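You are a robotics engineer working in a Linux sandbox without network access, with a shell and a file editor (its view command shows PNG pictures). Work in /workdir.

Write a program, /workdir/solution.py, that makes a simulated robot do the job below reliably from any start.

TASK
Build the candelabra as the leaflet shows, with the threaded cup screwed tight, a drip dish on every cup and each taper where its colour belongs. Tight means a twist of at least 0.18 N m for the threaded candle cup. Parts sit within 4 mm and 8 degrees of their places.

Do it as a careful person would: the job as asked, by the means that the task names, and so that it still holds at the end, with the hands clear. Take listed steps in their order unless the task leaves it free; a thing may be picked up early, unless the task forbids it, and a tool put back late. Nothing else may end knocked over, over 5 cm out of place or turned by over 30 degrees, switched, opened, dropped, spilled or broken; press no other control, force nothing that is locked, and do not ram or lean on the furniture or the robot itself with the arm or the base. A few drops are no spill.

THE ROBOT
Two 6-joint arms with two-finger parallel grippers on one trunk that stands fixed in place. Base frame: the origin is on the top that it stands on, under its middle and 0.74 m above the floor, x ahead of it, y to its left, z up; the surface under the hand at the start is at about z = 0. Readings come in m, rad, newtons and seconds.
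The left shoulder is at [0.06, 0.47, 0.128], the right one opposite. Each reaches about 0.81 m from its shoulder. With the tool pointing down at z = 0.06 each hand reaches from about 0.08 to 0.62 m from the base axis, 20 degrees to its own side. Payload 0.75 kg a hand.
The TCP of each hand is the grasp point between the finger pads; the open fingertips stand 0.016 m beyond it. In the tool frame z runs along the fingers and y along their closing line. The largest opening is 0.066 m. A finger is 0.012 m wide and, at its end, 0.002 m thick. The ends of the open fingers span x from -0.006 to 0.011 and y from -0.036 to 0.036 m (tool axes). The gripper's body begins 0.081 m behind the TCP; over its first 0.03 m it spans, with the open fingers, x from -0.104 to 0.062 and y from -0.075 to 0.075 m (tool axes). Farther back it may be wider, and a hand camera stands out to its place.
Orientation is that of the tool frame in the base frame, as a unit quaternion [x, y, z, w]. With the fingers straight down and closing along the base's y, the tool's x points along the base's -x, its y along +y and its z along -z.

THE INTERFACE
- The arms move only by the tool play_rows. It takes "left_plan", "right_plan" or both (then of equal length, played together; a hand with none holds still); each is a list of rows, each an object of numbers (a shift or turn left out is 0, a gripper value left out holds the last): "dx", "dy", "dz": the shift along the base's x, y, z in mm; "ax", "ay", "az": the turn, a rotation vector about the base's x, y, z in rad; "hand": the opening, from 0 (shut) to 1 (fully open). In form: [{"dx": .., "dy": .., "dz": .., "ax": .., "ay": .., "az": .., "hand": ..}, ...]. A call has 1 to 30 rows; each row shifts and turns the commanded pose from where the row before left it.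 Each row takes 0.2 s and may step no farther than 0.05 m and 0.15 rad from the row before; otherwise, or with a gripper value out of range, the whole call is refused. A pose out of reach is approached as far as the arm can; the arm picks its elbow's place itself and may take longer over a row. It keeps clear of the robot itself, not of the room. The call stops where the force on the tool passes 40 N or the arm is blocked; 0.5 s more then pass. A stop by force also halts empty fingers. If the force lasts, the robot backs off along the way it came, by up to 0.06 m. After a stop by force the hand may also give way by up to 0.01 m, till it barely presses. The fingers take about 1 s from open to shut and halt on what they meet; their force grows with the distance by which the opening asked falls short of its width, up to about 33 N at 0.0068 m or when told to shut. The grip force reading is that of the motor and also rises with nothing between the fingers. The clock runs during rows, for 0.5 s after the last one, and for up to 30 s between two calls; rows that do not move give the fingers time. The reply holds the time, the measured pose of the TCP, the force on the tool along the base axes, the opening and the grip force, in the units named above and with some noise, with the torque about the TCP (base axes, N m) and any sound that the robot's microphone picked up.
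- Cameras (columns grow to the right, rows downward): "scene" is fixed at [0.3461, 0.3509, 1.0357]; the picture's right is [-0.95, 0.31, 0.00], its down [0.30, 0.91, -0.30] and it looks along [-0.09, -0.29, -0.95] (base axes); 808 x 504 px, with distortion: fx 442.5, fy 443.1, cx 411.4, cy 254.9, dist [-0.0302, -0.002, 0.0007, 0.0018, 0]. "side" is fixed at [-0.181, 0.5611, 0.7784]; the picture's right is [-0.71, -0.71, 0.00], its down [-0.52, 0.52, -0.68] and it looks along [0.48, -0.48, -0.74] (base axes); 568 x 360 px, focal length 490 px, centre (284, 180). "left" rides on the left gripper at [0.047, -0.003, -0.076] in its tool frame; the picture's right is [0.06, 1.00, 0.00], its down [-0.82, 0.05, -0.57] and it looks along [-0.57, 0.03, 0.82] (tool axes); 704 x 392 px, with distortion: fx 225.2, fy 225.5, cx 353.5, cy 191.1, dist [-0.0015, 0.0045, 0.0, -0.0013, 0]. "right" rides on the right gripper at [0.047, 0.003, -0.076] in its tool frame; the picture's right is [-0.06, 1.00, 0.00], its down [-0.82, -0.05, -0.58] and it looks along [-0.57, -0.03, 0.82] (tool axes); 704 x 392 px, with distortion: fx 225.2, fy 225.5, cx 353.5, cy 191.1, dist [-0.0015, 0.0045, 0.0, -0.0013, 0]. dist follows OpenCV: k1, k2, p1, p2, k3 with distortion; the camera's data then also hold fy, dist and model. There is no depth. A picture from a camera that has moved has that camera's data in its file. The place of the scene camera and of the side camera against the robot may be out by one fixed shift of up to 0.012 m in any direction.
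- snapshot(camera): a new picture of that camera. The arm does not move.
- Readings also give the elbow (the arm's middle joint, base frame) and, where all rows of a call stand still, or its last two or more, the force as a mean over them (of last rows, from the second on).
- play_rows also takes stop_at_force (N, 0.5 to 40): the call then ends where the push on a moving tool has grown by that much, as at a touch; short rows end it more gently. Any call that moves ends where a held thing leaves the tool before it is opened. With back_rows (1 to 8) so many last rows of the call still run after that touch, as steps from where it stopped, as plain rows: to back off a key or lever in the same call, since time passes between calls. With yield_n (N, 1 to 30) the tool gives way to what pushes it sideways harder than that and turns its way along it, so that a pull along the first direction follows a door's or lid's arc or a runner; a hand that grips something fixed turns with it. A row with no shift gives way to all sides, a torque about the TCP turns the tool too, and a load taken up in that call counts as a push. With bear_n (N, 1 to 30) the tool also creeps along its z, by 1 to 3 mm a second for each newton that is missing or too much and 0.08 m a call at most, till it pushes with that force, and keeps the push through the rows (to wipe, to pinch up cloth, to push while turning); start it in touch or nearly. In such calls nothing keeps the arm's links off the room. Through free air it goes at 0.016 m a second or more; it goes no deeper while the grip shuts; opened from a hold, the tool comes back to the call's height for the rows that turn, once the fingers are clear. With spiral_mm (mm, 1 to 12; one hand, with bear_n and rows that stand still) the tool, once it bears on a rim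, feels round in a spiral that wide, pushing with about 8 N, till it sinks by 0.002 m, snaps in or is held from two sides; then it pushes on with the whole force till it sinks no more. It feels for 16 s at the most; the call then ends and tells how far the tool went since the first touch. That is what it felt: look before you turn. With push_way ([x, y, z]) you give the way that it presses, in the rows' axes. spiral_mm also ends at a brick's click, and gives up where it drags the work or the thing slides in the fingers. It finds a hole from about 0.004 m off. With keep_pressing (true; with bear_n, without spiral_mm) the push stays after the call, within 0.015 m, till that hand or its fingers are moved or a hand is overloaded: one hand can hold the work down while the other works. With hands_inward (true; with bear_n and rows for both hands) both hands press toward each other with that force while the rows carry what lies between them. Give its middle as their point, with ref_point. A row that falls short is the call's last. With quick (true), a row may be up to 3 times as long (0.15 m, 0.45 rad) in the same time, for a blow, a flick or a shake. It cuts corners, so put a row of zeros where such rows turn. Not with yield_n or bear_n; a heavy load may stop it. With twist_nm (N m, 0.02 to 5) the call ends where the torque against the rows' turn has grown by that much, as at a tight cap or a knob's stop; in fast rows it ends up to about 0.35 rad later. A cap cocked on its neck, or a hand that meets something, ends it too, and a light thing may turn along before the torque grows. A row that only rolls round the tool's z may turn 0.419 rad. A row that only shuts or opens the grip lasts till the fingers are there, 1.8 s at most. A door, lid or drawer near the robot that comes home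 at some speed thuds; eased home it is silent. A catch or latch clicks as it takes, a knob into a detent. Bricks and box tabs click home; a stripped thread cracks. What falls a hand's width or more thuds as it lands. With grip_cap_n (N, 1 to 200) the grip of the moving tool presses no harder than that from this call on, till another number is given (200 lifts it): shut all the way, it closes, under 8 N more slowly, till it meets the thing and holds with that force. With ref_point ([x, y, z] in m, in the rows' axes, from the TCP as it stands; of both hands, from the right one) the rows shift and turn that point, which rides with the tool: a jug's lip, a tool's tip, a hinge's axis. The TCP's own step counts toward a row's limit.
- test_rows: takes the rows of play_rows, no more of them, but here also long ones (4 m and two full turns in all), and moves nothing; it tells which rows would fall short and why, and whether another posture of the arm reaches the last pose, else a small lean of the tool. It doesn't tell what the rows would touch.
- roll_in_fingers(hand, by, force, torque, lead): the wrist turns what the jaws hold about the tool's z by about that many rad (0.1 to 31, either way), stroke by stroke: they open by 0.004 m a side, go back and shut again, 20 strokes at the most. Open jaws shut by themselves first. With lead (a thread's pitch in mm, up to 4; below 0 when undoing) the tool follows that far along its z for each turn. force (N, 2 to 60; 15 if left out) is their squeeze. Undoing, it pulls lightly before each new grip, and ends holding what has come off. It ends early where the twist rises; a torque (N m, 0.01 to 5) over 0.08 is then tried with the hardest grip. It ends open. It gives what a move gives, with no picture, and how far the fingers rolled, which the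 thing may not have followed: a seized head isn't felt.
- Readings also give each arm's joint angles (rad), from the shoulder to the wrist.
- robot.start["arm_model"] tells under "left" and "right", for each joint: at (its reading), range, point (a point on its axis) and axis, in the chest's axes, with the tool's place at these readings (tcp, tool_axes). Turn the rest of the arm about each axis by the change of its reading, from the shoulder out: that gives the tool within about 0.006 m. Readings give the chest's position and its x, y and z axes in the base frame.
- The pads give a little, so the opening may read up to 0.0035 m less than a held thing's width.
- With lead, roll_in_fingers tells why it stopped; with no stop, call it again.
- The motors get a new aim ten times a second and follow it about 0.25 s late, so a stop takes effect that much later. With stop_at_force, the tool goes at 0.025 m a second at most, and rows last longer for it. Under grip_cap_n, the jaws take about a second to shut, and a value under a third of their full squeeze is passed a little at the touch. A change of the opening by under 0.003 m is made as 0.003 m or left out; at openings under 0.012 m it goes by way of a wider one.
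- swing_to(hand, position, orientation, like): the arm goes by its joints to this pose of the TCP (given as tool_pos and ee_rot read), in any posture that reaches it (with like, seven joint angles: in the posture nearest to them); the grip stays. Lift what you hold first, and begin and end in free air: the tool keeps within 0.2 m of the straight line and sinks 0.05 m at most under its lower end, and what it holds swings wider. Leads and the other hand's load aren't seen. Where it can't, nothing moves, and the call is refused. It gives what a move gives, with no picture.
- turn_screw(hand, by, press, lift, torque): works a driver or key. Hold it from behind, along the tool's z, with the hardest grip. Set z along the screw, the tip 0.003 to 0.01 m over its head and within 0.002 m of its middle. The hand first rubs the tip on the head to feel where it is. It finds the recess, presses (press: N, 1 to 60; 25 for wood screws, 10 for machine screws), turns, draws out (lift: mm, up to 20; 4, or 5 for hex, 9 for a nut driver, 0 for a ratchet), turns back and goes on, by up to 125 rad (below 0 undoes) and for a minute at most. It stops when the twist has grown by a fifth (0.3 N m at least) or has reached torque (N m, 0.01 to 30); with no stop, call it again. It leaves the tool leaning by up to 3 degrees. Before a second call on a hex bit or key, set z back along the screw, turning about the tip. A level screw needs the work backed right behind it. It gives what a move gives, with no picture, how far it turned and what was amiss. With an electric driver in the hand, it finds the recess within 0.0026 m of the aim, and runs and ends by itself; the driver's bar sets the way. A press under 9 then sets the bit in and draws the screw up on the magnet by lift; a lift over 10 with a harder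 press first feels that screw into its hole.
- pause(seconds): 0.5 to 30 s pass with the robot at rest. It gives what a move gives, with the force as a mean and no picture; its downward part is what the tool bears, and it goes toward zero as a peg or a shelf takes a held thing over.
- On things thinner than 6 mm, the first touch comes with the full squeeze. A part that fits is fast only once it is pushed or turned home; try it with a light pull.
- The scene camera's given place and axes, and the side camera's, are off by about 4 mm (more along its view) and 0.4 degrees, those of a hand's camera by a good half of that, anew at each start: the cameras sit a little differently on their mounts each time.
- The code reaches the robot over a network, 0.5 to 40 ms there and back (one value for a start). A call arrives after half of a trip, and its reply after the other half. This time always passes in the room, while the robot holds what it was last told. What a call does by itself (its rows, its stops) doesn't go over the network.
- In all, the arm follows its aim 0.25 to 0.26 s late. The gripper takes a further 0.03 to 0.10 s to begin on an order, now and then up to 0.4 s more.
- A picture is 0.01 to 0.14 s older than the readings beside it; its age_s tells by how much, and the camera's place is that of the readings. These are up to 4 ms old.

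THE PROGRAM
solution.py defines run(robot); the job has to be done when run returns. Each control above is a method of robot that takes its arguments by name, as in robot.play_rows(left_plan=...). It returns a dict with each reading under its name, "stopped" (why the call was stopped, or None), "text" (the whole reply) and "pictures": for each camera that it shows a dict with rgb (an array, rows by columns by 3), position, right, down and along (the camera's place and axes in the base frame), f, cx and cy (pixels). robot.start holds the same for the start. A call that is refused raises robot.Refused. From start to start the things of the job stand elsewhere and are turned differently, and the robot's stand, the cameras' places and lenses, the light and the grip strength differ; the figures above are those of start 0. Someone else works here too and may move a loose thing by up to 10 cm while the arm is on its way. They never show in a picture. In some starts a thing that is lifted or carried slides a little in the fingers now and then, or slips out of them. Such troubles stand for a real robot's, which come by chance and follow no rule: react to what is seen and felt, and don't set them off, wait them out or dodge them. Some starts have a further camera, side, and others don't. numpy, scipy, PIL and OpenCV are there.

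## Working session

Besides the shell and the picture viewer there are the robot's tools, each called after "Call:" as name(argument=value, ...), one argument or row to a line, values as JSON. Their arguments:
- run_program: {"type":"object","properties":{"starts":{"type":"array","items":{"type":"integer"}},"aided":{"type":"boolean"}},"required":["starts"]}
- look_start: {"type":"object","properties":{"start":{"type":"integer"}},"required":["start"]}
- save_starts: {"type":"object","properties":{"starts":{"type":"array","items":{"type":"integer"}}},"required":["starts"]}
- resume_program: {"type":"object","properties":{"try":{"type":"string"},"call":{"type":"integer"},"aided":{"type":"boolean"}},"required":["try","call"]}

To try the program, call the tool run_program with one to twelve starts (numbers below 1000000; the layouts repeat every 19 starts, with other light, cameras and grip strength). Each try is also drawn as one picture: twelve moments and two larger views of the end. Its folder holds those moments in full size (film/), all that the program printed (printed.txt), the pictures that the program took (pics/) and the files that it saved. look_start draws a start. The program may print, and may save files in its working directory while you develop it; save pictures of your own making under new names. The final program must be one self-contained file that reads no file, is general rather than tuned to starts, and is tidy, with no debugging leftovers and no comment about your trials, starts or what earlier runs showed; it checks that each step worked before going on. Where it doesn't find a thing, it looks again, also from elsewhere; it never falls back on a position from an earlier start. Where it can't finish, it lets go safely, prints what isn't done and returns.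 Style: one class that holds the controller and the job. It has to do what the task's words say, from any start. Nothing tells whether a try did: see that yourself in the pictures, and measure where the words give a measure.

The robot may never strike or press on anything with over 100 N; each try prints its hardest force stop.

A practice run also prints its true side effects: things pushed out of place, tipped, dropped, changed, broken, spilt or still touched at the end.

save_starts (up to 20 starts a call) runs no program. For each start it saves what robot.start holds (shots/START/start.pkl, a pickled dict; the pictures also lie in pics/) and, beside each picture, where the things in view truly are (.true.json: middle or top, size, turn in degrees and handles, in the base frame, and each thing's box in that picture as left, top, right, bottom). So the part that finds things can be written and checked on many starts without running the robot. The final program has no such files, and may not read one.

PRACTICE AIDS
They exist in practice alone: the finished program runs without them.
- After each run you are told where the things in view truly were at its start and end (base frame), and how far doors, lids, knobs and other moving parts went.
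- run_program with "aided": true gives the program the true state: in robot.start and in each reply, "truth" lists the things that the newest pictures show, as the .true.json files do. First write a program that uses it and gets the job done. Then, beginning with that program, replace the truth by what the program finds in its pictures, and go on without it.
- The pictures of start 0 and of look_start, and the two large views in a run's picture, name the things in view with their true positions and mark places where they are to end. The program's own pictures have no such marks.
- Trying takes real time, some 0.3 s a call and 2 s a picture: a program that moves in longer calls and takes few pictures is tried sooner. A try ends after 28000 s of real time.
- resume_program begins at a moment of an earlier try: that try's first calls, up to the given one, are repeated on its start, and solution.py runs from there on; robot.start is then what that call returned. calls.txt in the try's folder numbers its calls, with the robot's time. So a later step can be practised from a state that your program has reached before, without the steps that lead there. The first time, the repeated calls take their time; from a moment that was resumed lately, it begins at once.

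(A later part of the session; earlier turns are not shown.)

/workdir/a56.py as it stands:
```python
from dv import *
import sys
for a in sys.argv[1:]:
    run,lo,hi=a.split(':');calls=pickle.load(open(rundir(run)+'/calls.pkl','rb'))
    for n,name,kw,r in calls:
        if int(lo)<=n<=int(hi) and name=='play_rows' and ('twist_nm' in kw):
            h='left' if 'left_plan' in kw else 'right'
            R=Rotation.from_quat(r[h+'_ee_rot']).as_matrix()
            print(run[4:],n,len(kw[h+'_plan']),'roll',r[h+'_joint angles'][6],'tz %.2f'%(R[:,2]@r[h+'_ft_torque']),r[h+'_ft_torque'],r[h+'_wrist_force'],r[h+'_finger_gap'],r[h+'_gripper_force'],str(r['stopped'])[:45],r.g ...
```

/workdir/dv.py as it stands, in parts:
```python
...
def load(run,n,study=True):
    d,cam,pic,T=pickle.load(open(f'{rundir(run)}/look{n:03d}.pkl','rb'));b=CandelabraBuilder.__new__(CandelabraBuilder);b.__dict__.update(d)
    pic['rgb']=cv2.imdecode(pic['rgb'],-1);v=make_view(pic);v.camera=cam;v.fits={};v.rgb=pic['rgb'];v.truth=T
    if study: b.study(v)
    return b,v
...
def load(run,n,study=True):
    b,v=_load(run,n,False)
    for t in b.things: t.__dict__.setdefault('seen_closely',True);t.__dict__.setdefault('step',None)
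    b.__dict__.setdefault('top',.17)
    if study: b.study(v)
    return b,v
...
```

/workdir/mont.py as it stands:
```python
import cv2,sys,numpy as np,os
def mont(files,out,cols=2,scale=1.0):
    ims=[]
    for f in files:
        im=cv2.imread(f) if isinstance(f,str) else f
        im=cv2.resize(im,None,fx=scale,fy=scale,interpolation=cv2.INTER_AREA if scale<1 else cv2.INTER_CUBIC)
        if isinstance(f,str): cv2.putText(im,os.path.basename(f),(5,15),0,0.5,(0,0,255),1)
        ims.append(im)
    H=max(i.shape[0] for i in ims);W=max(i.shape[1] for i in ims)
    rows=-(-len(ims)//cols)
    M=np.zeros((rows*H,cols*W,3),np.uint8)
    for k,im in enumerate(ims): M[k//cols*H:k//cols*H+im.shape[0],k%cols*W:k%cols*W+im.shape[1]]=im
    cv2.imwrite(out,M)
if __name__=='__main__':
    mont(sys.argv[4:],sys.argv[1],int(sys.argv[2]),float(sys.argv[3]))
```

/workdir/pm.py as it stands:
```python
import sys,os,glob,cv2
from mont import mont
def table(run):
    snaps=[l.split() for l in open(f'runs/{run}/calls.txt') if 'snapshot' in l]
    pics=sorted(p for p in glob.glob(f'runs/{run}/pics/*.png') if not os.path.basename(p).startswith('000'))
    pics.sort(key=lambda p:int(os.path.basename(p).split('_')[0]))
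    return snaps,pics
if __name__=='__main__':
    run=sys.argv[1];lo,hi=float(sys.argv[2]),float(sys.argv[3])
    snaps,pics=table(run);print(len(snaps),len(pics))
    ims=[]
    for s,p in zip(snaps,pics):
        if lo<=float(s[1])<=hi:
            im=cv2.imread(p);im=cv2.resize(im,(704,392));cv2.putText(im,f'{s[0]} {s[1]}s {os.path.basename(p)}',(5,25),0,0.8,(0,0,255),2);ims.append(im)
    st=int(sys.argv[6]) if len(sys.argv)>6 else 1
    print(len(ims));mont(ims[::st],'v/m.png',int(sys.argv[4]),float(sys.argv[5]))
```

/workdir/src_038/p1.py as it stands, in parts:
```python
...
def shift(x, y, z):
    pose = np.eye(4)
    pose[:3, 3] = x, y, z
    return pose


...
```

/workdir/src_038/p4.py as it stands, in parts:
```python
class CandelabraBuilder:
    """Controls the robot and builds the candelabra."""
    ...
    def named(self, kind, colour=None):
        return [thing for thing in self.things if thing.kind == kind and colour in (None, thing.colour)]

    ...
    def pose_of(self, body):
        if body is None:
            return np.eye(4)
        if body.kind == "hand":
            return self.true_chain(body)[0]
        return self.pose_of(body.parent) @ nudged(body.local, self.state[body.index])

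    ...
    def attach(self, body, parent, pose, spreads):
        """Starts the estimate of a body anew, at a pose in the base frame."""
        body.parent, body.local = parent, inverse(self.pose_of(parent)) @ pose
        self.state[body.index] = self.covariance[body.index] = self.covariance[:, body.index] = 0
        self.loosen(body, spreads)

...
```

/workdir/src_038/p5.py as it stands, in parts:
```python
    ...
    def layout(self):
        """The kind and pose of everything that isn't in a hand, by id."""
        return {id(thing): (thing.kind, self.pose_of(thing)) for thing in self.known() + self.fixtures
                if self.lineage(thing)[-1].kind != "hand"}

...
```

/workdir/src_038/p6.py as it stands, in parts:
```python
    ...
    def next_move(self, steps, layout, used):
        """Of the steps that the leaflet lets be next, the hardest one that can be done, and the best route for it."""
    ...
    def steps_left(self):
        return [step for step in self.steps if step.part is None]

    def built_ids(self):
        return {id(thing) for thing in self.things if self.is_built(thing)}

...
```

View /workdir/v/m.png

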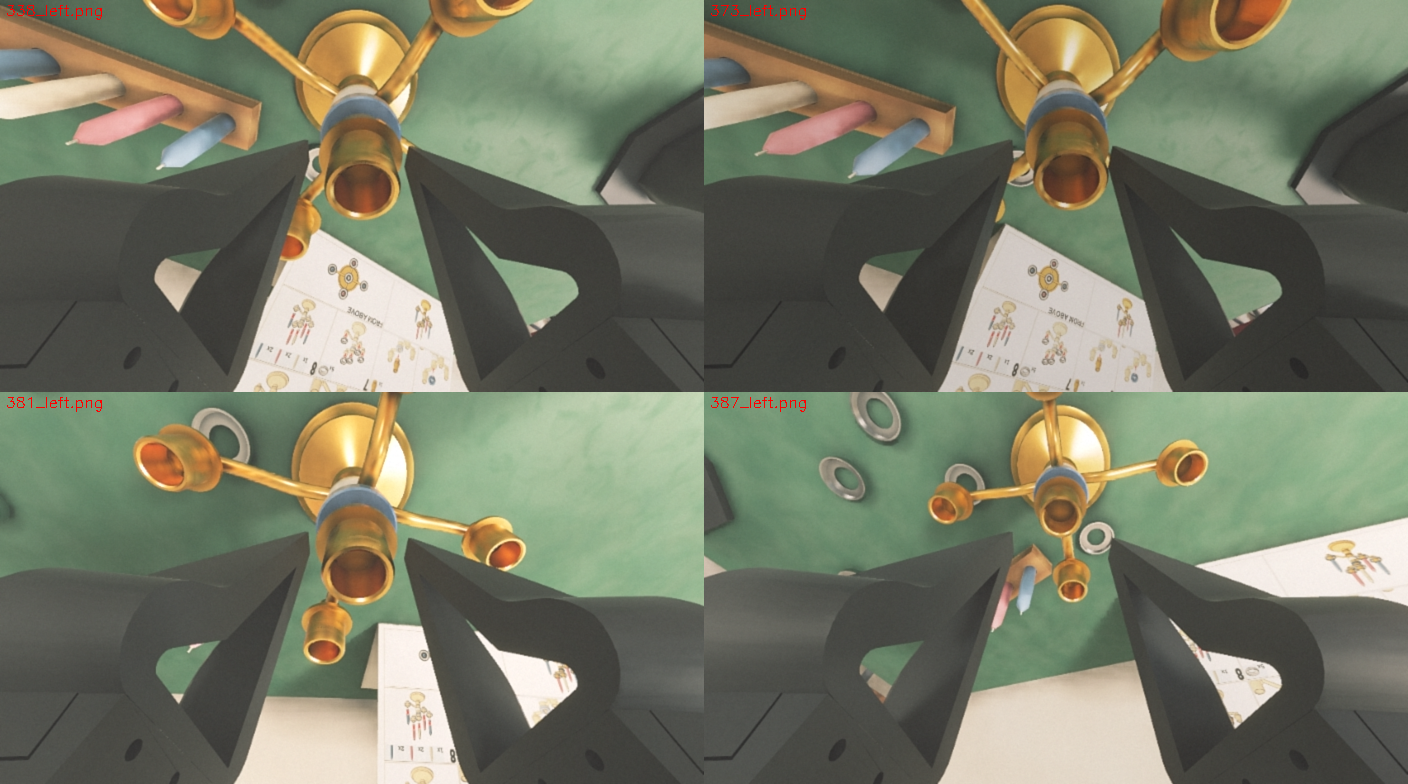

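```bash
cd /workdir; python - <<'E'
from pm import *
P='runs/038_start102/pics/'
ims=[]
for n in (338,343,353,359,366,373):
    im=cv2.imread(P+f'{n}_left.png')[0:290,100:620].copy();cv2.putText(im,str(n),(5,280),0,0.8,(0,0,255),2);ims.append(im)
mont(ims,'v/m.png',3,1.0)
E
sed -n '298,326p' runs/038_start102/calls.txt | tr '\n' ';'; python a56.py 039_start102:300:372 039_start108:290:350
```

```text
298 579.9 s play_rows;299 580.6 s play_rows;300 580.6 s snapshot;301 582.0 s play_rows;302 583.0 s play_rows;303 584.1 s play_rows;304 590.6 s play_rows;305 591.5 s play_rows;306 598.0 s play_rows;307 598.0 s snapshot;308 599.6 s play_rows;309 606.2 s play_rows;310 607.1 s play_rows;311 613.6 s play_rows;312 613.6 s snapshot;313 615.0 s play_rows;314 616.0 s play_rows;315 616.9 s play_rows;316 617.8 s play_rows;317 618.9 s play_rows;318 625.5 s play_rows;319 626.8 s play_rows;320 633.3 s play_rows;321 633.3 s snapshot;322 634.8 s play_rows;323 636.1 s play_rows;324 642.6 s play_rows;325 644.4 s play_rows;326 650.9 s play_rows;start102 320 16 roll -2.292 tz -0.04 [0.05, 0.02, 0.04] [4.5, -7.0, -1.4] 0.0266 23.1 None None
start102 326 30 roll -2.094 tz -0.05 [0.29, 0.17, 0.04] [4.9, -6.7, 1.0] 0.0264 24.1 None None
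start102 331 30 roll -2.101 tz -0.03 [0.15, 0.09, 0.03] [2.6, -3.6, 0.6] 0.0262 23.3 None None
start102 341 30 roll -2.103 tz -0.05 [0.28, 0.07, 0.04] [-3.3, 5.5, 0.2] 0.0264 23.9 None None
start102 346 30 roll -2.101 tz -0.02 [0.51, 0.21, 0.0] [0.0, 1.4, 5.3] 0.0264 23.8 None None
start102 351 30 roll -2.1 tz -0.06 [0.49, 0.2, 0.04] [0.5, 2.2, 2.3] 0.0264 24.2 None None
start102 356 30 roll -2.093 tz -0.08 [0.49, 0.23, 0.06] [1.5, -0.6, 7.0] 0.0264 24.5 None None
start102 362 30 roll 0.806 tz 0.24 [0.03, -0.2, -0.23] [0.2, 1.5, -0.9] 0.0264 24.1 stopped in row 8 (left hand): the torque grew None
start102 368 28 roll 0.67 tz 0.04 [-0.01, -0.2, -0.03] [-2.0, 1.8, -0.1] 0.0264 23.9 stopped in row 16 (left hand): the torque gre None
start108 298 16 roll -2.293 tz -0.02 [0.17, 0.16, 0.03] [6.5, -9.7, 2.6] 0.0262 32.8 None None
start108 305 30 roll -2.093 tz -0.05 [0.17, 0.12, 0.06] [2.6, -1.5, -0.1] 0.0262 32.9 None None
start108 310 30 roll -2.093 tz -0.02 [0.43, 0.24, 0.04] [4.7, -6.6, 7.9] 0.0262 32.8 None None
start108 315 30 roll -2.087 tz -0.01 [0.46, 0.17, 0.04] [4.2, -6.1, 0.5] 0.0262 32.9 None None
start108 325 30 roll -2.091 tz -0.03 [0.28, 0.18, 0.05] [0.2, 2.2, -0.2] 0.0264 33.0 None None
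start108 330 30 roll -2.096 tz -0.01 [0.47, 0.31, 0.04] [0.3, 0.2, 4.1] 0.0262 33.3 None None
start108 335 30 roll -2.093 tz -0.00 [0.45, 0.3, 0.03] [0.7, 1.6, 3.0] 0.0264 32.3 None None
start108 342 30 roll 0.778 tz 0.21 [0.48, -0.05, -0.19] [2.1, -4.1, 4.9] 0.0262 33.6 stopped in row 8 (left hand): the torque grew None
start108 348 28 roll 0.59 tz 0.02 [0.05, -0.33, -0.02] [-1.7, 1.6, -0.7] 0.0262 33.0 stopped in row 18 (left hand): the torque gre None
```

View /workdir/v/m.png

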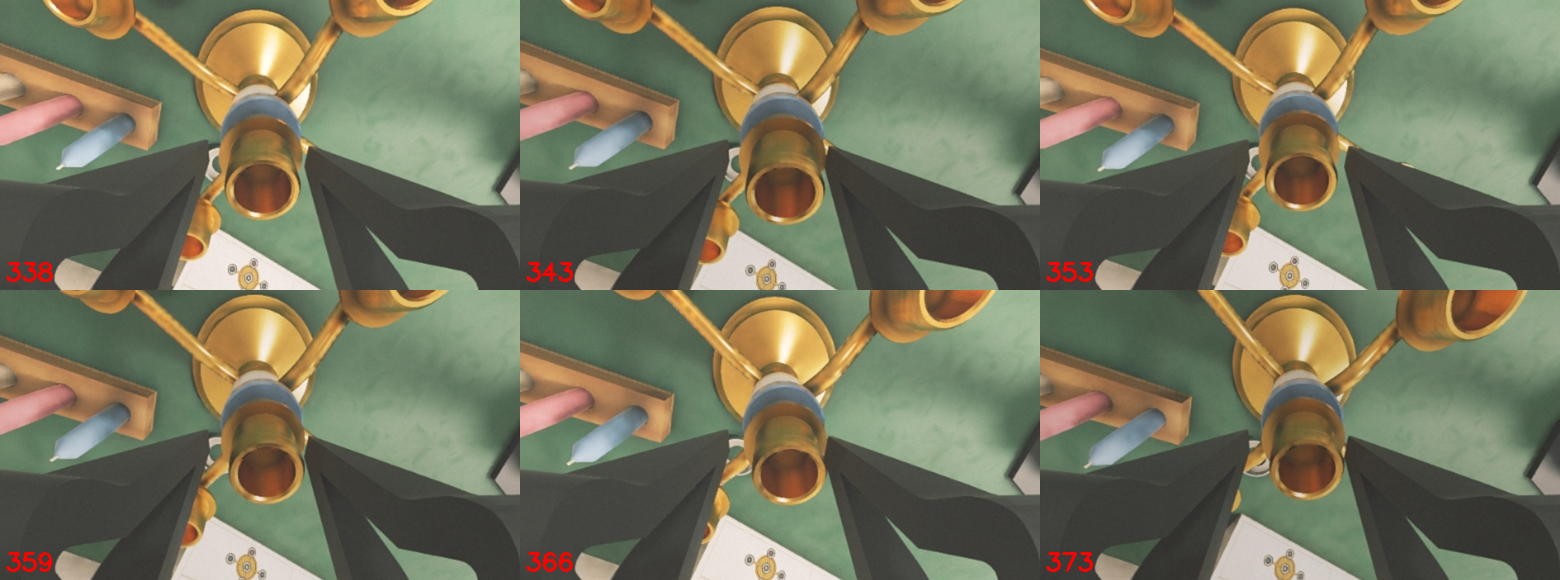

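View /workdir/runs/038_start108/film.png

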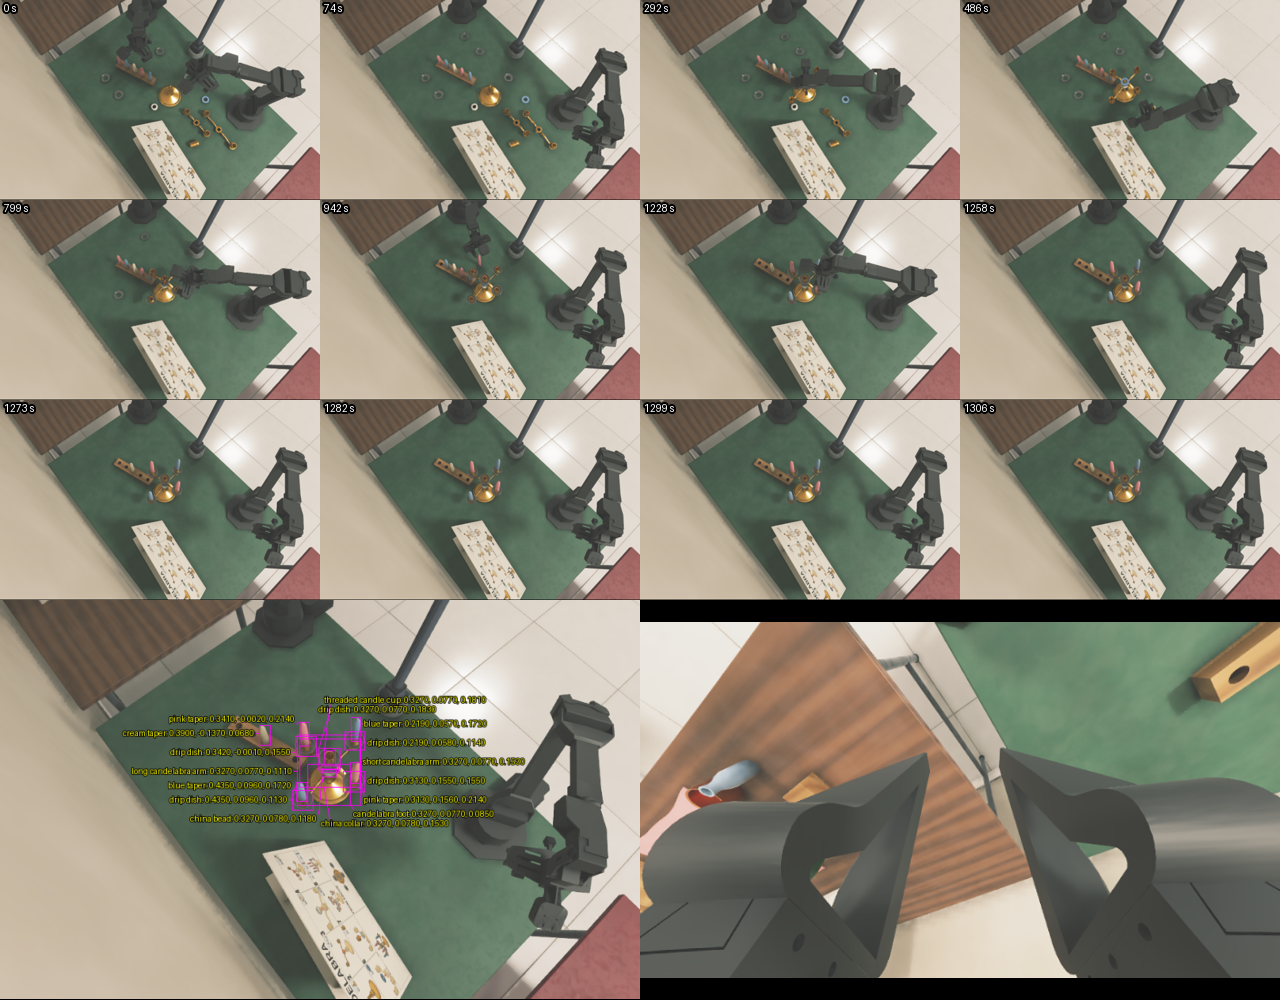

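```bash
cd /workdir; cat src/p3.py | sed -n '120,240p'; sed -n 55,110p src/p1.py
```

```text
            gaps = obstacles.query(spheres[spheres[:, 3] == radius, :3], distance_upper_bound=radius + most)[0] - radius
            most = min(most, gaps.min())
    return most


def headroom(spheres):
    """The smallest gap between the spheres and the table."""
    return (spheres[:, 2] - spheres[:, 3]).min()


@lru_cache(maxsize=None)
def surface_of(kind):
    return cKDTree(shape_of(kind).cloud)


def body_room(angles):
    """How far the hand keeps from its own shoulder, and the wrist from the waist's axis, beyond what they must."""
    _, lean, bend, roll, pitch, _ = np.moveaxis(angles, -1, 0)
    across = UPPER_ARM[0] * np.cos(bend) - UPPER_ARM[2] * np.sin(bend)
    along = UPPER_ARM[0] * np.sin(bend) + UPPER_ARM[2] * np.cos(bend) + FOREARM
    palm = np.sqrt(across ** 2 + along ** 2 + 0.13 ** 2
                   + 2 * 0.13 * (across * np.sin(pitch) * np.cos(roll) + along * np.cos(pitch)))
    return np.minimum(palm - 0.18, across * np.cos(lean + bend) + along * np.sin(lean + bend) - 0.06)


def strain(hand, angles):
    """How awkward a posture is, or each of many; infinite beyond the joints' limits."""
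    angles = angles * [-np.sign(hand.shoulder[1]), 1, 1, 1, 1, 1]
    margins, room = np.minimum(angles - JOINT_LOW, JOINT_HIGH - angles), body_room(angles) - 0.015
    cost = np.exp(-np.abs(margins) / [0.08, 0.2, 0.2, 0.2, 0.2, 0.2]) + [0, 0, 0, 0.15, 0, 0.08] * angles ** 2
    beyond = np.minimum(margins.min(axis=-1), room) < 0
    return np.where(beyond, np.inf, cost.sum(axis=-1) + np.exp(-np.abs(room) / 0.02))


def rows_between(before, after):
    """Enough rows for a move of the joints, or for each of many, that no row is too long or turns too far."""
    step = after - before
    return np.maximum(np.linalg.norm(step * [0.65, 0.65, 0.5, 0.15, 0.2, 0], axis=-1) / 0.04,
                      np.linalg.norm(step, axis=-1) / 0.095)


def postures_near(hand, start, goal, random):
    """Random postures within the joints' limits round the straight way between two, mostly above it."""
    for _ in range(10000):
        tool = arm_chain(hand.shoulder, start + np.clip(random.uniform(-1, 2), 0, 1) * (goal - start))[0]
        twist = random.normal([0, 0, 0.09, 0, 0, 0], [0.07, 0.07, 0.06, 0.2, 0.2, 0.2]) * random.uniform(0.1, 1.1)
        angles = arm_angles(hand.shoulder, nudged(tool, twist))
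        if strain(hand, angles) < np.inf:
            yield angles


def connect(start, goal, stretch, aims):
    """Grows a tree of free ways from each end, in turn towards an aim and towards each other, till they meet."""
    trees = [[[start]], [[goal]]]
    for count, aim in enumerate(chain([goal], aims)):
        ways = [None, None]
        for side in (count % 2, 1 - count % 2):
            way = trees[side][rows_between(np.array([each[-1] for each in trees[side]]), aim).argmin()]
            for angles in stretch(way[-1], aim):
                way = [*way, angles]
                trees[side].append(way)
            ways[side], aim = way, way[-1]
        if ways[0][-1] is ways[1][-1]:
            return ways[0] + ways[1][-2::-1]
    return None


def straighten(way, stretch):
    """Cuts the corners of a way wherever that is free."""
    for span in (len(way), 40, 25, 16, 10, 6, 4):
        for first in range(0, len(way), span // 3 + 1):
            piece = way[first:first + span]
            cut = stretch(piece[0], piece[-1]) if len(piece) > 2 else []
            if cut and cut[-1] is piece[-1] and len(cut) < len(piece):
                way = way[:first + 1] + cut + way[first + span:]
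    return way


@lru_cache(maxsize=None)
def grasps_of(kind, purpose):
    """The ways to hold a part in order to "carry", "screw" or "turn" it, as poses of the tool in its frame."""
    def grasp(frame, tilt, depth, width, dislike, slack=20):
        pose = frame @ pointing(tilt * DEGREE) @ shift(-2 * MM * (purpose != "screw"), 0, depth * MM - FINGERTIP)
        sight, to_holder = moved(inverse(pose), np.array([[0, 0, 0], [0, 0, -15 * MM]])) - CAMERA_PLACE
        off_centre = np.arccos(to_holder @ CAMERA_AXIS / np.linalg.norm(to_holder)) / DEGREE
        flatness = EDGE_ON - np.arcsin(abs(pose[2, :3] @ sight) / np.linalg.norm(sight)) if kind == "dish" else -np.pi
        blindness = np.exp((off_centre - 32) / 2.5) + 3 * np.exp(flatness / (4 * DEGREE))
        return Record(pose=pose, point=frame[:3, 3], width=width, dislike=dislike, force=force,
                      opening=min(width + slack, int(FULL_OPENING / MM)),
                      blindness=blindness if off_centre < 38 and flatness < 0 else np.inf)

    width, heights, standing, lying = GRIPS[kind]
    force = HARDEST_GRIP if kind == "foot" or kind in BRANCHES and purpose == "turn" else GRIP_FORCE
    if purpose == "screw":
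        return [grasp(shift(0, 0, heights[0] * MM), 0, standing + 4, width, 0)]
    if purpose == "carry":
        return [grasp(turn(0, 0, azimuth * DEGREE) @ shift(0, 0, height * MM), tilt, standing, width,
                      0.2 * rank + ((tilt - (15 if kind == "taper" else 25)) / 25) ** 2 + 0.5 * (azimuth / 90) ** 2)
                for rank, height in enumerate(heights) for tilt in (-20, 0, 15, 27, 40, 46, 52)
                for azimuth in (range(-90, 90, 10) if kind in BRANCHES else (0,))]
    if kind in BRANCHES:
        cup = shift(BRANCHES[kind] * MM, 0, 37 * MM)
        by_cup = [grasp(cup @ turn(0, 0, azimuth * DEGREE), tilt, 10, 27, 1 + tilt / 50)
                  for azimuth in (-90, 90) for tilt in (0, 15, 27, 40)]
        by_rod = [grasp(shift(x * MM, 0, 18 * MM) @ turn(roll * DEGREE, 0, 0), tilt, 6, 7, 2 + abs(tilt) / 50, 13)
                  for x in (-35, 35) for roll in (-140, -102, -60, -40, 40, 60, 102, 140) for tilt in (-20, 0, 20)]
        return by_cup + by_rod
    grasps = [grasp(shift(0, 0, heights[0] * MM), side * tilt, depth, width, abs(tilt - 45) / 50 + (slack < 20), slack)
              for side in (1, -1) for tilt in (35, 45, 55, 70, 90, 110, 135, 180)
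              for depth, slack in ((lying, 20), (lying / 2, 12))]
    if kind == "cup":
        grasps += [grasp(shift(0, 0, 23 * MM) @ turn(side * np.pi / 2, 0, 0), 0, 10, 46, 2) for side in (1, -1)]
    if kind == "dish":  # for one that lies upside down
        grasps += [grasp(shift(0, 0, 3.5 * MM), tilt, lying, width, 0) for tilt in (-145, -135, 135, 145)]
    return grasps


@lru_cache(maxsize=None)
def spins_of(kind):
    """The turns about its own axis that leave a part as it is."""
    return np.array([turn(0, 0, angle * DEGREE) for angle in range(0, 360, 180 if kind in BRANCHES else 10)])
}
FINEST_STEP = 0.4 * MM  # outlines so near that a pixel is finer than this are judged in coarser steps
EDGE_ON = 17 * DEGREE  # a dish that is seen flatter than this tells nothing
COLOUR_SPREAD = np.array([0.05, 0.05, 0.22], np.float32)

TABLE = ((-0.07, 0.72), (-0.6, 0.62))  # the stretch of x and of y in which things are looked for
THINGS = [("leaflet", "white"), ("foot", "brass"), ("long arm", "brass"), ("short arm", "brass"), ("cup", "brass"),
          ("bead", "white"), ("collar", "blue"), ("taper", "pink"), ("taper", "pink"), ("taper", "blue"),
          ("taper", "blue"), ("taper", "cream"), ("rack", "wood"), *[("dish", "grey")] * 5]

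SCENERY = ("leaflet", "rack")
POST_BASE = 88 * MM  # the height on the foot at which its square post begins
BRANCHES = {"long arm": 110, "short arm": 80}  # the arms of the candelabra, with the mm from hub to cup

# The tilts (degrees) at which a thing comes to rest: as it is laid out, and after a fall.
RESTS = {"long arm": (0, 102, 85, 180), "short arm": (0, 102, 85, 180), "bead": (0, 90), "cup": (90, 0, 73, 102, 180),
         "dish": (0, 90), "taper": (0, 90, 115)}

# How a part is held: its width there, the heights on its axis at which it may be taken, and how far
# behind the fingertips that place lies when it stands and when it lies (mm).
GRIPS = {"foot": (40, (62,), 8, 8), "long arm": (36, (11,), 7, 7), "short arm": (36, (11,), 7, 7),
         "bead": (39, (12,), 8, 11), "collar": (43, (6.5,), 3.5, 3.5), "cup": (27, (37,), 9, 11),
         "dish": (53, (7.5,), 3.5, 3.5), "taper": (19, (62, 48, 80, 100), 14, 6)}
GRIP_FORCE, HARDEST_GRIP = 20, 200
HOVER = 60 * MM
AMPLE_ROOM = 35 * MM  # with so much round it, an arm goes at full speed
RISKY_COST, RISKY_ROOM = 7.0, 5 * MM  # of a transfer that an error of a few mm could make impossible
NO_WAY = Record(cost=np.inf)
BEST_STAND = (0.29, 0.03)  # where both hands reach all round the candelabra
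SNUG_TORQUE, TIGHT_TORQUE = 0.16, 0.27  # N m; tight is well over the 0.18 asked for, to cover the reading's error
THREAD_LEAD = 0.2 * MM  # for each rad


def shift(x, y, z):
    pose = np.eye(4)
    pose[:3, 3] = x, y, z
    return pose


def turn(x, y, z):
    """The pose that turns by the given rotation vector."""
    pose = np.eye(4)
    pose[:3, :3] = cv2.Rodrigues(np.array([x, y, z], float))[0]
    return pose


def inverse(pose):
    return np.linalg.inv(pose)


def moved(pose, points):
    return points @ pose[:3, :3].T + pose[:3, 3]


def nudged(pose, twist):
    """The pose shifted by twist[:3] and turned about its own origin by twist[3:]."""
```

```bash
cd /workdir; python - <<'E'
from pm import *
snaps,pics=table('038_start108');ims=[]
L=[(s,p) for s,p in zip(snaps,pics) if 'scene' in p]
print([(s[0],s[1]) for s,p in L])
for s,p in L[:30]:
    im=cv2.imread(p)[110:310,260:520];im=cv2.resize(im,None,fx=1,fy=1,interpolation=cv2.INTER_CUBIC);cv2.putText(im,f'{s[0]} {s[1]}s',(5,15),0,0.5,(0,0,255),1);ims.append(im)
mont(ims,'v/m.png',6,1)
E
cat P.sh a13.py; cat dv.py
```

```text
[('6', '15.3'), ('24', '58.5'), ('34', '84.1'), ('35', '108.0'), ('53', '171.9'), ('63', '199.4'), ('64', '229.4'), ('111', '295.5'), ('146', '360.7'), ('178', '399.8'), ('203', '433.2'), ('223', '458.6'), ('245', '495.7'), ('319', '651.1'), ('360', '708.1'), ('393', '757.7'), ('427', '799.8'), ('481', '865.5'), ('516', '911.9'), ('536', '941.7'), ('569', '990.1'), ('617', '1053.8'), ('637', '1082.2'), ('658', '1122.2'), ('686', '1158.7'), ('730', '1227.7'), ('734', '1237.4'), ('735', '1243.0'), ('736', '1244.5'), ('737', '1250.4'), ('738', '1251.9'), ('739', '1257.8'), ('740', '1259.2'), ('741', '1265.2'), ('742', '1266.7'), ('743', '1272.8'), ('744', '1274.3'), ('745', '1281.0'), ('746',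 '1282.5'), ('747', '1288.6'), ('748', '1290.2'), ('749', '1297.1'), ('750', '1298.7'), ('751', '1305.0'), ('752', '1306.5')]
#!/bin/bash
cd /workdir; python -c "import dv"; export OMP_NUM_THREADS=1 OPENBLAS_NUM_THREADS=1
timeout 540 python a13.py "list($1)[::2]" > v/a.txt 2>&1 & timeout 540 python a13.py "list($1)[1::2]" > v/b.txt 2>&1; wait; cat v/a.txt v/b.txt | cut -c1-420
from dv import *
LEAF=pickle.load(open('leaf.pkl','rb'))
def true_builder(s):
    d=pickle.load(open(f'shots/{s}/start.pkl','rb'));b=CandelabraBuilder(Record(start=d));T=truth(s)
    for th in b.things:
        c=[t for t in T if t['name']==tname(th)]
        if not c: continue
        t=c[0];T.remove(t);P=turn(0,0,t['yaw']*DEGREE)@(turn(0,-np.pi/2,0) if t['tilt']>45 else np.eye(4));P[:3,3]=t['centre']-P[:3,2]*t['size'][2]/2
        if th.kind=='taper':
            P[2,3]=.008
            if th.colour=='cream': b.attach(b.named('rack')[0],None,shift(0,0,-.008)@P,np.zeros(6))
        b.attach(th,None,P,np.zeros(6))
    if s in LEAF: b.attach(b.named('leaflet')[0],None,LEAF[s],np.zeros(6))
    return b
def plan(b):
    L=b.layout();used=b.built_ids();out=[];steps=b.steps_left()
    while steps:
        t0=time.time();st,r=b.next_move(steps,L,used);steps=[x for x in steps if x is not st]
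        p=r[-1].part if r else [p for p in b.named(st.kind,st.colour) if id(p) not in used][0]
        P=L[id(st.holder)][1]@st.place;used.add(id(p));room=b.obstacles({k:e for k,e in L.items() if k not in used}).query(moved(P,shape_of(st.kind).cloud))[0].min()
        out.append((st.colour or st.kind)[:2]+':'+('+'.join('%s%.0f/%.1f'%(l.hand.name[0],np.degrees(np.arccos(-l.grasp.pose[2,2]))*-np.sign(l.grasp.pose[2,0]),l.cost) for l in r) if r else 'XXXX%s'%L[id(p)][1][:2,3])+('(room%.0f)'%(room*1e3) if room<.02 else '')+('[%.0fs]'%(time.time()-t0) if time.time()-t0>3 else ''))
        L[id(p)]=(st.kind,P)
    return ' '.join(out)
def arranged(b,out):
    for t in b.things: t.seen_closely=True
    b.note=lambda *v:out.append('%s q%.0f u%.2f %.0f;'%(np.round(v[1]*100).tolist(),*v[2:]) if v[0]=='prospect' else 'REMEDY %s %s->%s'%(v[1],np.round(v[2][:2]*100).tolist(),np.round(v[3][:2]*100).tolist()))
    b.drag_foot=b.carry_out=lambda l:b.attach(l.part,None,l.target,np.zeros(6))
    for i in range(5):
        if not b.arranged: b.arrange()
if __name__=='__main__':
  for s in eval(sys.argv[1]):
    b=true_builder(s);out=[];t0=time.time();arranged(b,out)
    print(s,' '.join(out),'%.0fs\n    '%(time.time()-t0),plan(b),flush=True)
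import pickle,json,time,sys,glob
for f in sorted(glob.glob('/workdir/src/p?.py')): pass
exec(compile(''.join(open(f).read() for f in sorted(glob.glob('/workdir/src/p?.py'))),'/workdir/all.py','exec'))
from truth import truth
from mont import mont
np.set_printoptions(precision=2,suppress=True,linewidth=170)
TN={'foot':'candelabra foot','long arm':'long candelabra arm','short arm':'short candelabra arm','bead':'china bead','collar':'china collar','dish':'drip dish','cup':'threaded candle cup'}
def tname(t): return t.colour+' taper' if t.kind=='taper' else TN.get(t.kind)
def terr(T,thing,pose):
    c=moved(pose,shape_of(thing.kind).middle);d=[np.linalg.norm((c-t['centre'])[:2]) for t in T if t['name']==tname(thing)]
    return min(d)*1000 if d else -1
def overlay(b,view,s=1):
    im=cv2.resize(np.uint8(view.image[:,:,::-1]),None,fx=s,fy=s,interpolation=cv2.INTER_CUBIC);S=b.screens(view);E=inverse(b.pose_of(view.camera))
    for t in b.known()+(view.camera.parent.fingers if view.camera.parent else []):
        P=E@b.pose_of(t);l=contour(view,shape_of(t.kind),P,[f for k,f in S.items() if k!=id(t)]);f=view.fits.get(id(t))
        for x,y in (project(view,moved(P,l.points))+.5)*s-.5: im[int(y+.5):int(y+.5)+1+(s>2),int(x+.5):int(x+.5)+1+(s>2)]=(255,0,0) if f is None else (255,0,255) if f.good else (0,0,255)
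    return im
import os
def rundir(r): return sorted(glob.glob(f'/workdir/runs/{r}*'))[0] if not os.path.isdir(str(r)) else r
def load(run,n,study=True):
    d,cam,pic,T=pickle.load(open(f'{rundir(run)}/look{n:03d}.pkl','rb'));b=CandelabraBuilder.__new__(CandelabraBuilder);b.__dict__.update(d)
    pic['rgb']=cv2.imdecode(pic['rgb'],-1);v=make_view(pic);v.camera=cam;v.fits={};v.rgb=pic['rgb'];v.truth=T
    if study: b.study(v)
    return b,v
def looks(run): return sorted(int(f[f.rindex('look')+4:-4]) for f in glob.glob(rundir(run)+'/look*.pkl'))
def zoom(b,v,point,half,size=300,plain=False,flip=False):
    X=moved(inverse(b.pose_of(v.camera)),np.array(point));c=project(v,X);r=half*v.focal[0]/X[2];s=size/2/r
    im=cv2.warpAffine(v.rgb[:,:,::-1],np.array([[s,0,size/2-c[0]*s],[0,s,size/2-c[1]*s]]),(size,size),flags=cv2.INTER_CUBIC)
    if not plain:
      S=b.screens(v);E=inverse(b.pose_of(v.camera))
      for t in b.known()+(v.camera.parent.fingers if v.camera.parent else []):
        P=E@b.pose_of(t);l=contour(v,shape_of(t.kind),P,[f for k,f in S.items() if k!=id(t)]);f=v.fits.get(id(t))
        for (x,y),rim in zip((project(v,moved(P,l.points))-c)*s+size/2,l.rim):
            if 0<x<size-1 and 0<y<size-1: im[int(y):int(y)+2,int(x):int(x)+2]=(255,255,0) if f is None else ((255,0,255) if rim else (255,0,0)) if f.good else (0,0,255)
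    return im
def mid(b,t): return moved(b.pose_of(t),shape_of(t.kind).middle)
_load=load
def load(run,n,study=True):
    b,v=_load(run,n,False)
    for t in b.things: t.__dict__.setdefault('seen_closely',True);t.__dict__.setdefault('step',None)
    b.__dict__.setdefault('top',.17)
    if study: b.study(v)
    return b,v
_load2=load
def load(run,n,study=True):
    b,v=_load2(run,n,False)
    if 'fixtures' not in b.__dict__: b.fixtures=[b.trunk]
    if study: b.study(v)
    return b,v
```

View /workdir/v/m.png

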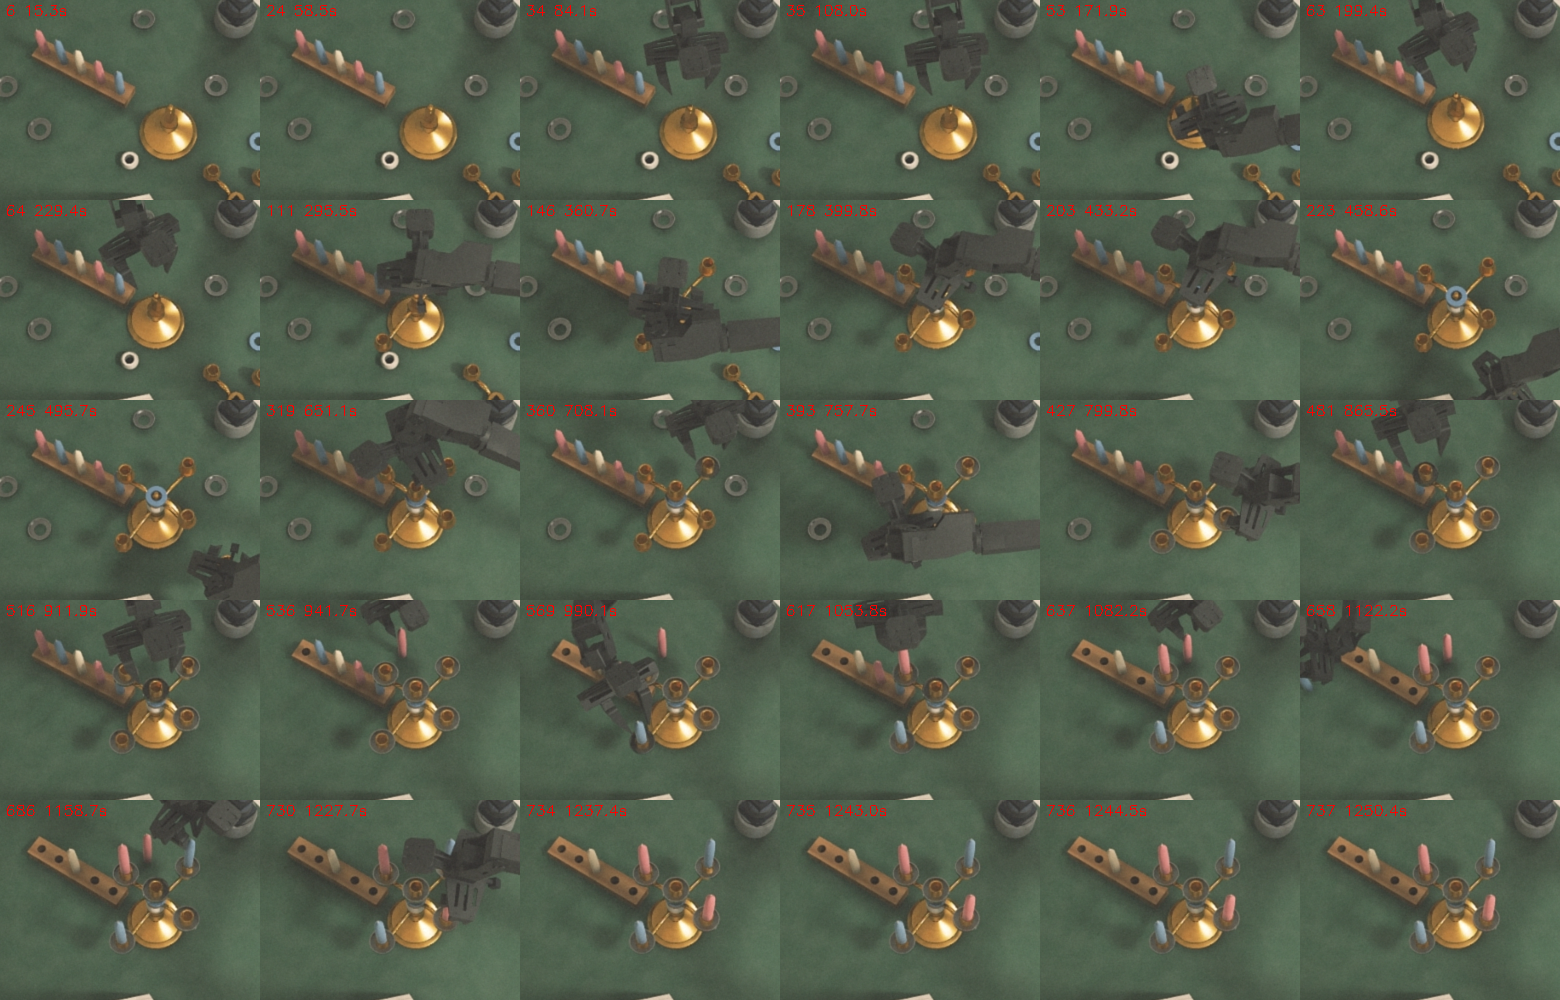

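```bash
cd /workdir; cat > c1.py <<'E'
from a13 import *
d=pickle.load(open('runs/039_start108/end.pkl','rb'));b=CandelabraBuilder.__new__(CandelabraBuilder);b.__dict__.update(d)
F=b.pose_of(b.foot);print(F[:3,3]);b.attach(b.foot,None,shift(*np.array([.327,.077,0])-F[:3,3]*[1,1,0])@F,np.zeros(6))
print([ (t.colour,b.pose_of(t)[:3,3].round(3)) for t in b.named('taper')])
R=b.named('rack')[0];print(b.pose_of(R))
c=b.named('taper','cream')[0];b.attach(c,None,shift(.39,-.137,.008),np.zeros(6));b.steps[-1].part=None
P=b.pose_of(R);b.attach(R,None,shift(.39-P[0,3],-.137-P[1,3],0)@P,np.zeros(6))
b.setbacks=[]
for dx,dy in ((0,0),(.003,0),(-.003,0),(0,.003),(0,-.003)):
  b.attach(c,None,shift(.39+dx,-.137+dy,.008),np.zeros(6))
  t0=time.time();st,r=b.next_move(b.steps_left(),b.layout(),b.built_ids())
  print(dx,dy,r and [(l.hand.name,round(l.cost,1),np.degrees(np.arccos(-l.take[2,2])).round()) for l in r],time.time()-t0)
E
python c1.py
```

```text
[0.32 0.12 0.  ]
[('pink', array([0.32, 0.16, 0.15])), ('pink', array([ 0.34, -0.  ,  0.15])), ('blue', array([0.44, 0.09, 0.11])), ('blue', array([0.22, 0.06, 0.11])), ('cream', array([0.33, 0.08, 0.18]))]
[[ 0.94 -0.34  0.    0.38]
 [ 0.34  0.94  0.   -0.13]
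 [-0.    0.    1.    0.  ]
 [ 0.    0.    0.    1.  ]]
0 0 [('right', np.float64(5.2), np.float64(40.0))] 0.3083205223083496
0.003 0 [('right', np.float64(5.2), np.float64(40.0))] 0.08952951431274414
-0.003 0 [('right', np.float64(5.2), np.float64(40.0))] 0.09738421440124512
0 0.003 [('right', np.float64(5.2), np.float64(40.0))] 0.09442400932312012
0 -0.003 [('right', np.float64(5.2), np.float64(40.0))] 0.09243655204772949
```

```bash
cd /workdir; head -30 runs/039_start108/log.txt | cut -c1-220; ls runs/038_start108/pics | head -40 | tr '\n' ' '; cat runs/038_start108/pics/$(ls runs/038_start108/pics | grep json | sed -n 6p); sed -n 1,119p src/p3.py | grep -n "def \|rack" 
```

```text
   look 6 scene:  MISSING taper
   look 7 side: lea+86 foo+87 lon+80 sho+78 tap!42 tap!46 tap+67 tap!25 rac!47 dis!6 dis+60 MISSING taper
   look 10 left: lea+89 foo+58 lon+95 sho+94 cup+72 col+56 rac!11 dis+82 MISSING taper
   look 13 left: foo+91 lon+99 sho+83 cup+85 col+89 tap+96 tap+84 tap+93 tap+74 rac+55 dis+66 dis+76 dis+90 dis+89 MISSING taper
   look 18 right: foo+58 tap+100 rac!40 dis+68 dis!49 dis+98 MISSING taper
   look 21 right: foo+83 lon+86 sho+78 tap+94 tap+79 rac+83 dis!32 dis+88 dis+75 dis+93 MISSING taper
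23 59s CHK
   look 24 scene: lea+98 foo+90 lon+87 sho+89 cup!49 bea+73 col+70 tap+89 tap+64 tap+89 tap+71 rac+56 dis+91 dis+91 dis+75 dis+87 dis+92 MISSING taper
   look 25 side: lea+85 foo+82 lon+84 sho+83 tap!50 tap+58 tap+58 tap!21 rac!48 dis!12 dis!47 MISSING taper
   look 29 left: dis+93 MISSING taper
   look 35 right: foo+61 tap+76 tap+80 rac+76 dis+65 dis+98
   look 36 scene: foo!89 lon!87 sho!89 cup!43 bea!70 col!70 tap!85 tap!62 tap!78 tap!67 tap!78 dis!90 dis!91 dis!77 dis!85 dis!92
   look 41 left: foo+85 bea+96 tap+94 tap+89 tap+98 tap+79 tap+91 rac+60 dis+82 dis+98 dis+70 pos+89
47 122s CHK
   look 47 right: lea+71 foo+84 lon+90 sho+88 cup+76 bea+94 col!53 pos+90
   look 48 scene: foo!89 lon!89 sho!90 cup!49 bea!74 col!71 tap!81 tap!68 tap!74 tap!96 tap!96 dis!91 dis!88 dis!73 dis!77 dis!88
48 122s prospect [0.322, 0.116] 0.00 15.00 0
48 122s prospect [0.322, 0.116] 1.00 0.25 94.01
54 163s CHK
   look 54 left: foo+90 rac+87 dis+100 dis+95 dis+85 dis+98 pos+88
   look 55 scene: foo!88 lon!90 sho!89 cup!47 bea!74 col!68 tap!89 tap!64 tap!74 tap!64 tap!77 dis!90 dis!90 dis!62 dis!85 dis!93
55 163s prospect [0.322, 0.116] 0.00 15.00 0
55 163s prospect [0.322, 0.116] 1.00 0.25 93.54
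55 163s prospect [0.322, 0.116] 0.00 15.00 0
55 163s prospect [0.322, 0.116] 1.00 0.25 86.23
55 163s prospect [0.322, 0.116] 0.00 15.00 0
55 163s prospect [0.322, 0.116] 1.00 0.25 87.76
55 163s prospect [0.302, 0.081] 0.00 15.00 0
55 163s prospect [0.302, 0.081] 1.00 0.25 87.91
55 163s prospect [0.287, 0.096] 0.00 10.00 32.95
000_left.json 000_left.png 000_right.json 000_right.png 000_scene.json 000_scene.png 000_side.json 000_side.png 008_scene.json 008_scene.png 009_side.json 009_side.png 014_left.json 014_left.png 018_left.json 018_left.png 024_right.json 024_right.png 028_right.json 028_right.png 032_scene.json 032_scene.png 036_left.json 036_left.png 044_right.json 044_right.png 045_scene.json 045_scene.png 046_scene.json 046_scene.png 055_left.json 055_left.png 057_left.json 057_left.png 067_left.json 067_left.png 068_scene.json 068_scene.png 072_left.json 072_left.png {"position": [-0.5788, -1.0065, 1.0934], "right": [0.766, -0.6429, 0.0], "down": [-0.3766, -0.4487, -0.8105], "along": [0.521, 0.6208, -0.5857], "f": 494.5, "cx": 284.0, "cy": 180.0, "age_s": 0.067}1:def grounded(kind, attitude):
8:def rests_of(kind, fallen):
15:        span = np.pi * (tilt % 180 > 0 or kind in (*BRANCHES, "rack"))
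22:def probes_of(kind, rest):
25:        def frame(margin):
35:def likely_poses(view, to_camera, colours, kind, rests, count):
58:def align(view, colours, shape, pose, prior, screens):
92:def hand_spheres(opening):
106:def link_spheres(points):
112:def placed(pose, spheres):
116:def clearance(obstacles, spheres, most=0.04):
```

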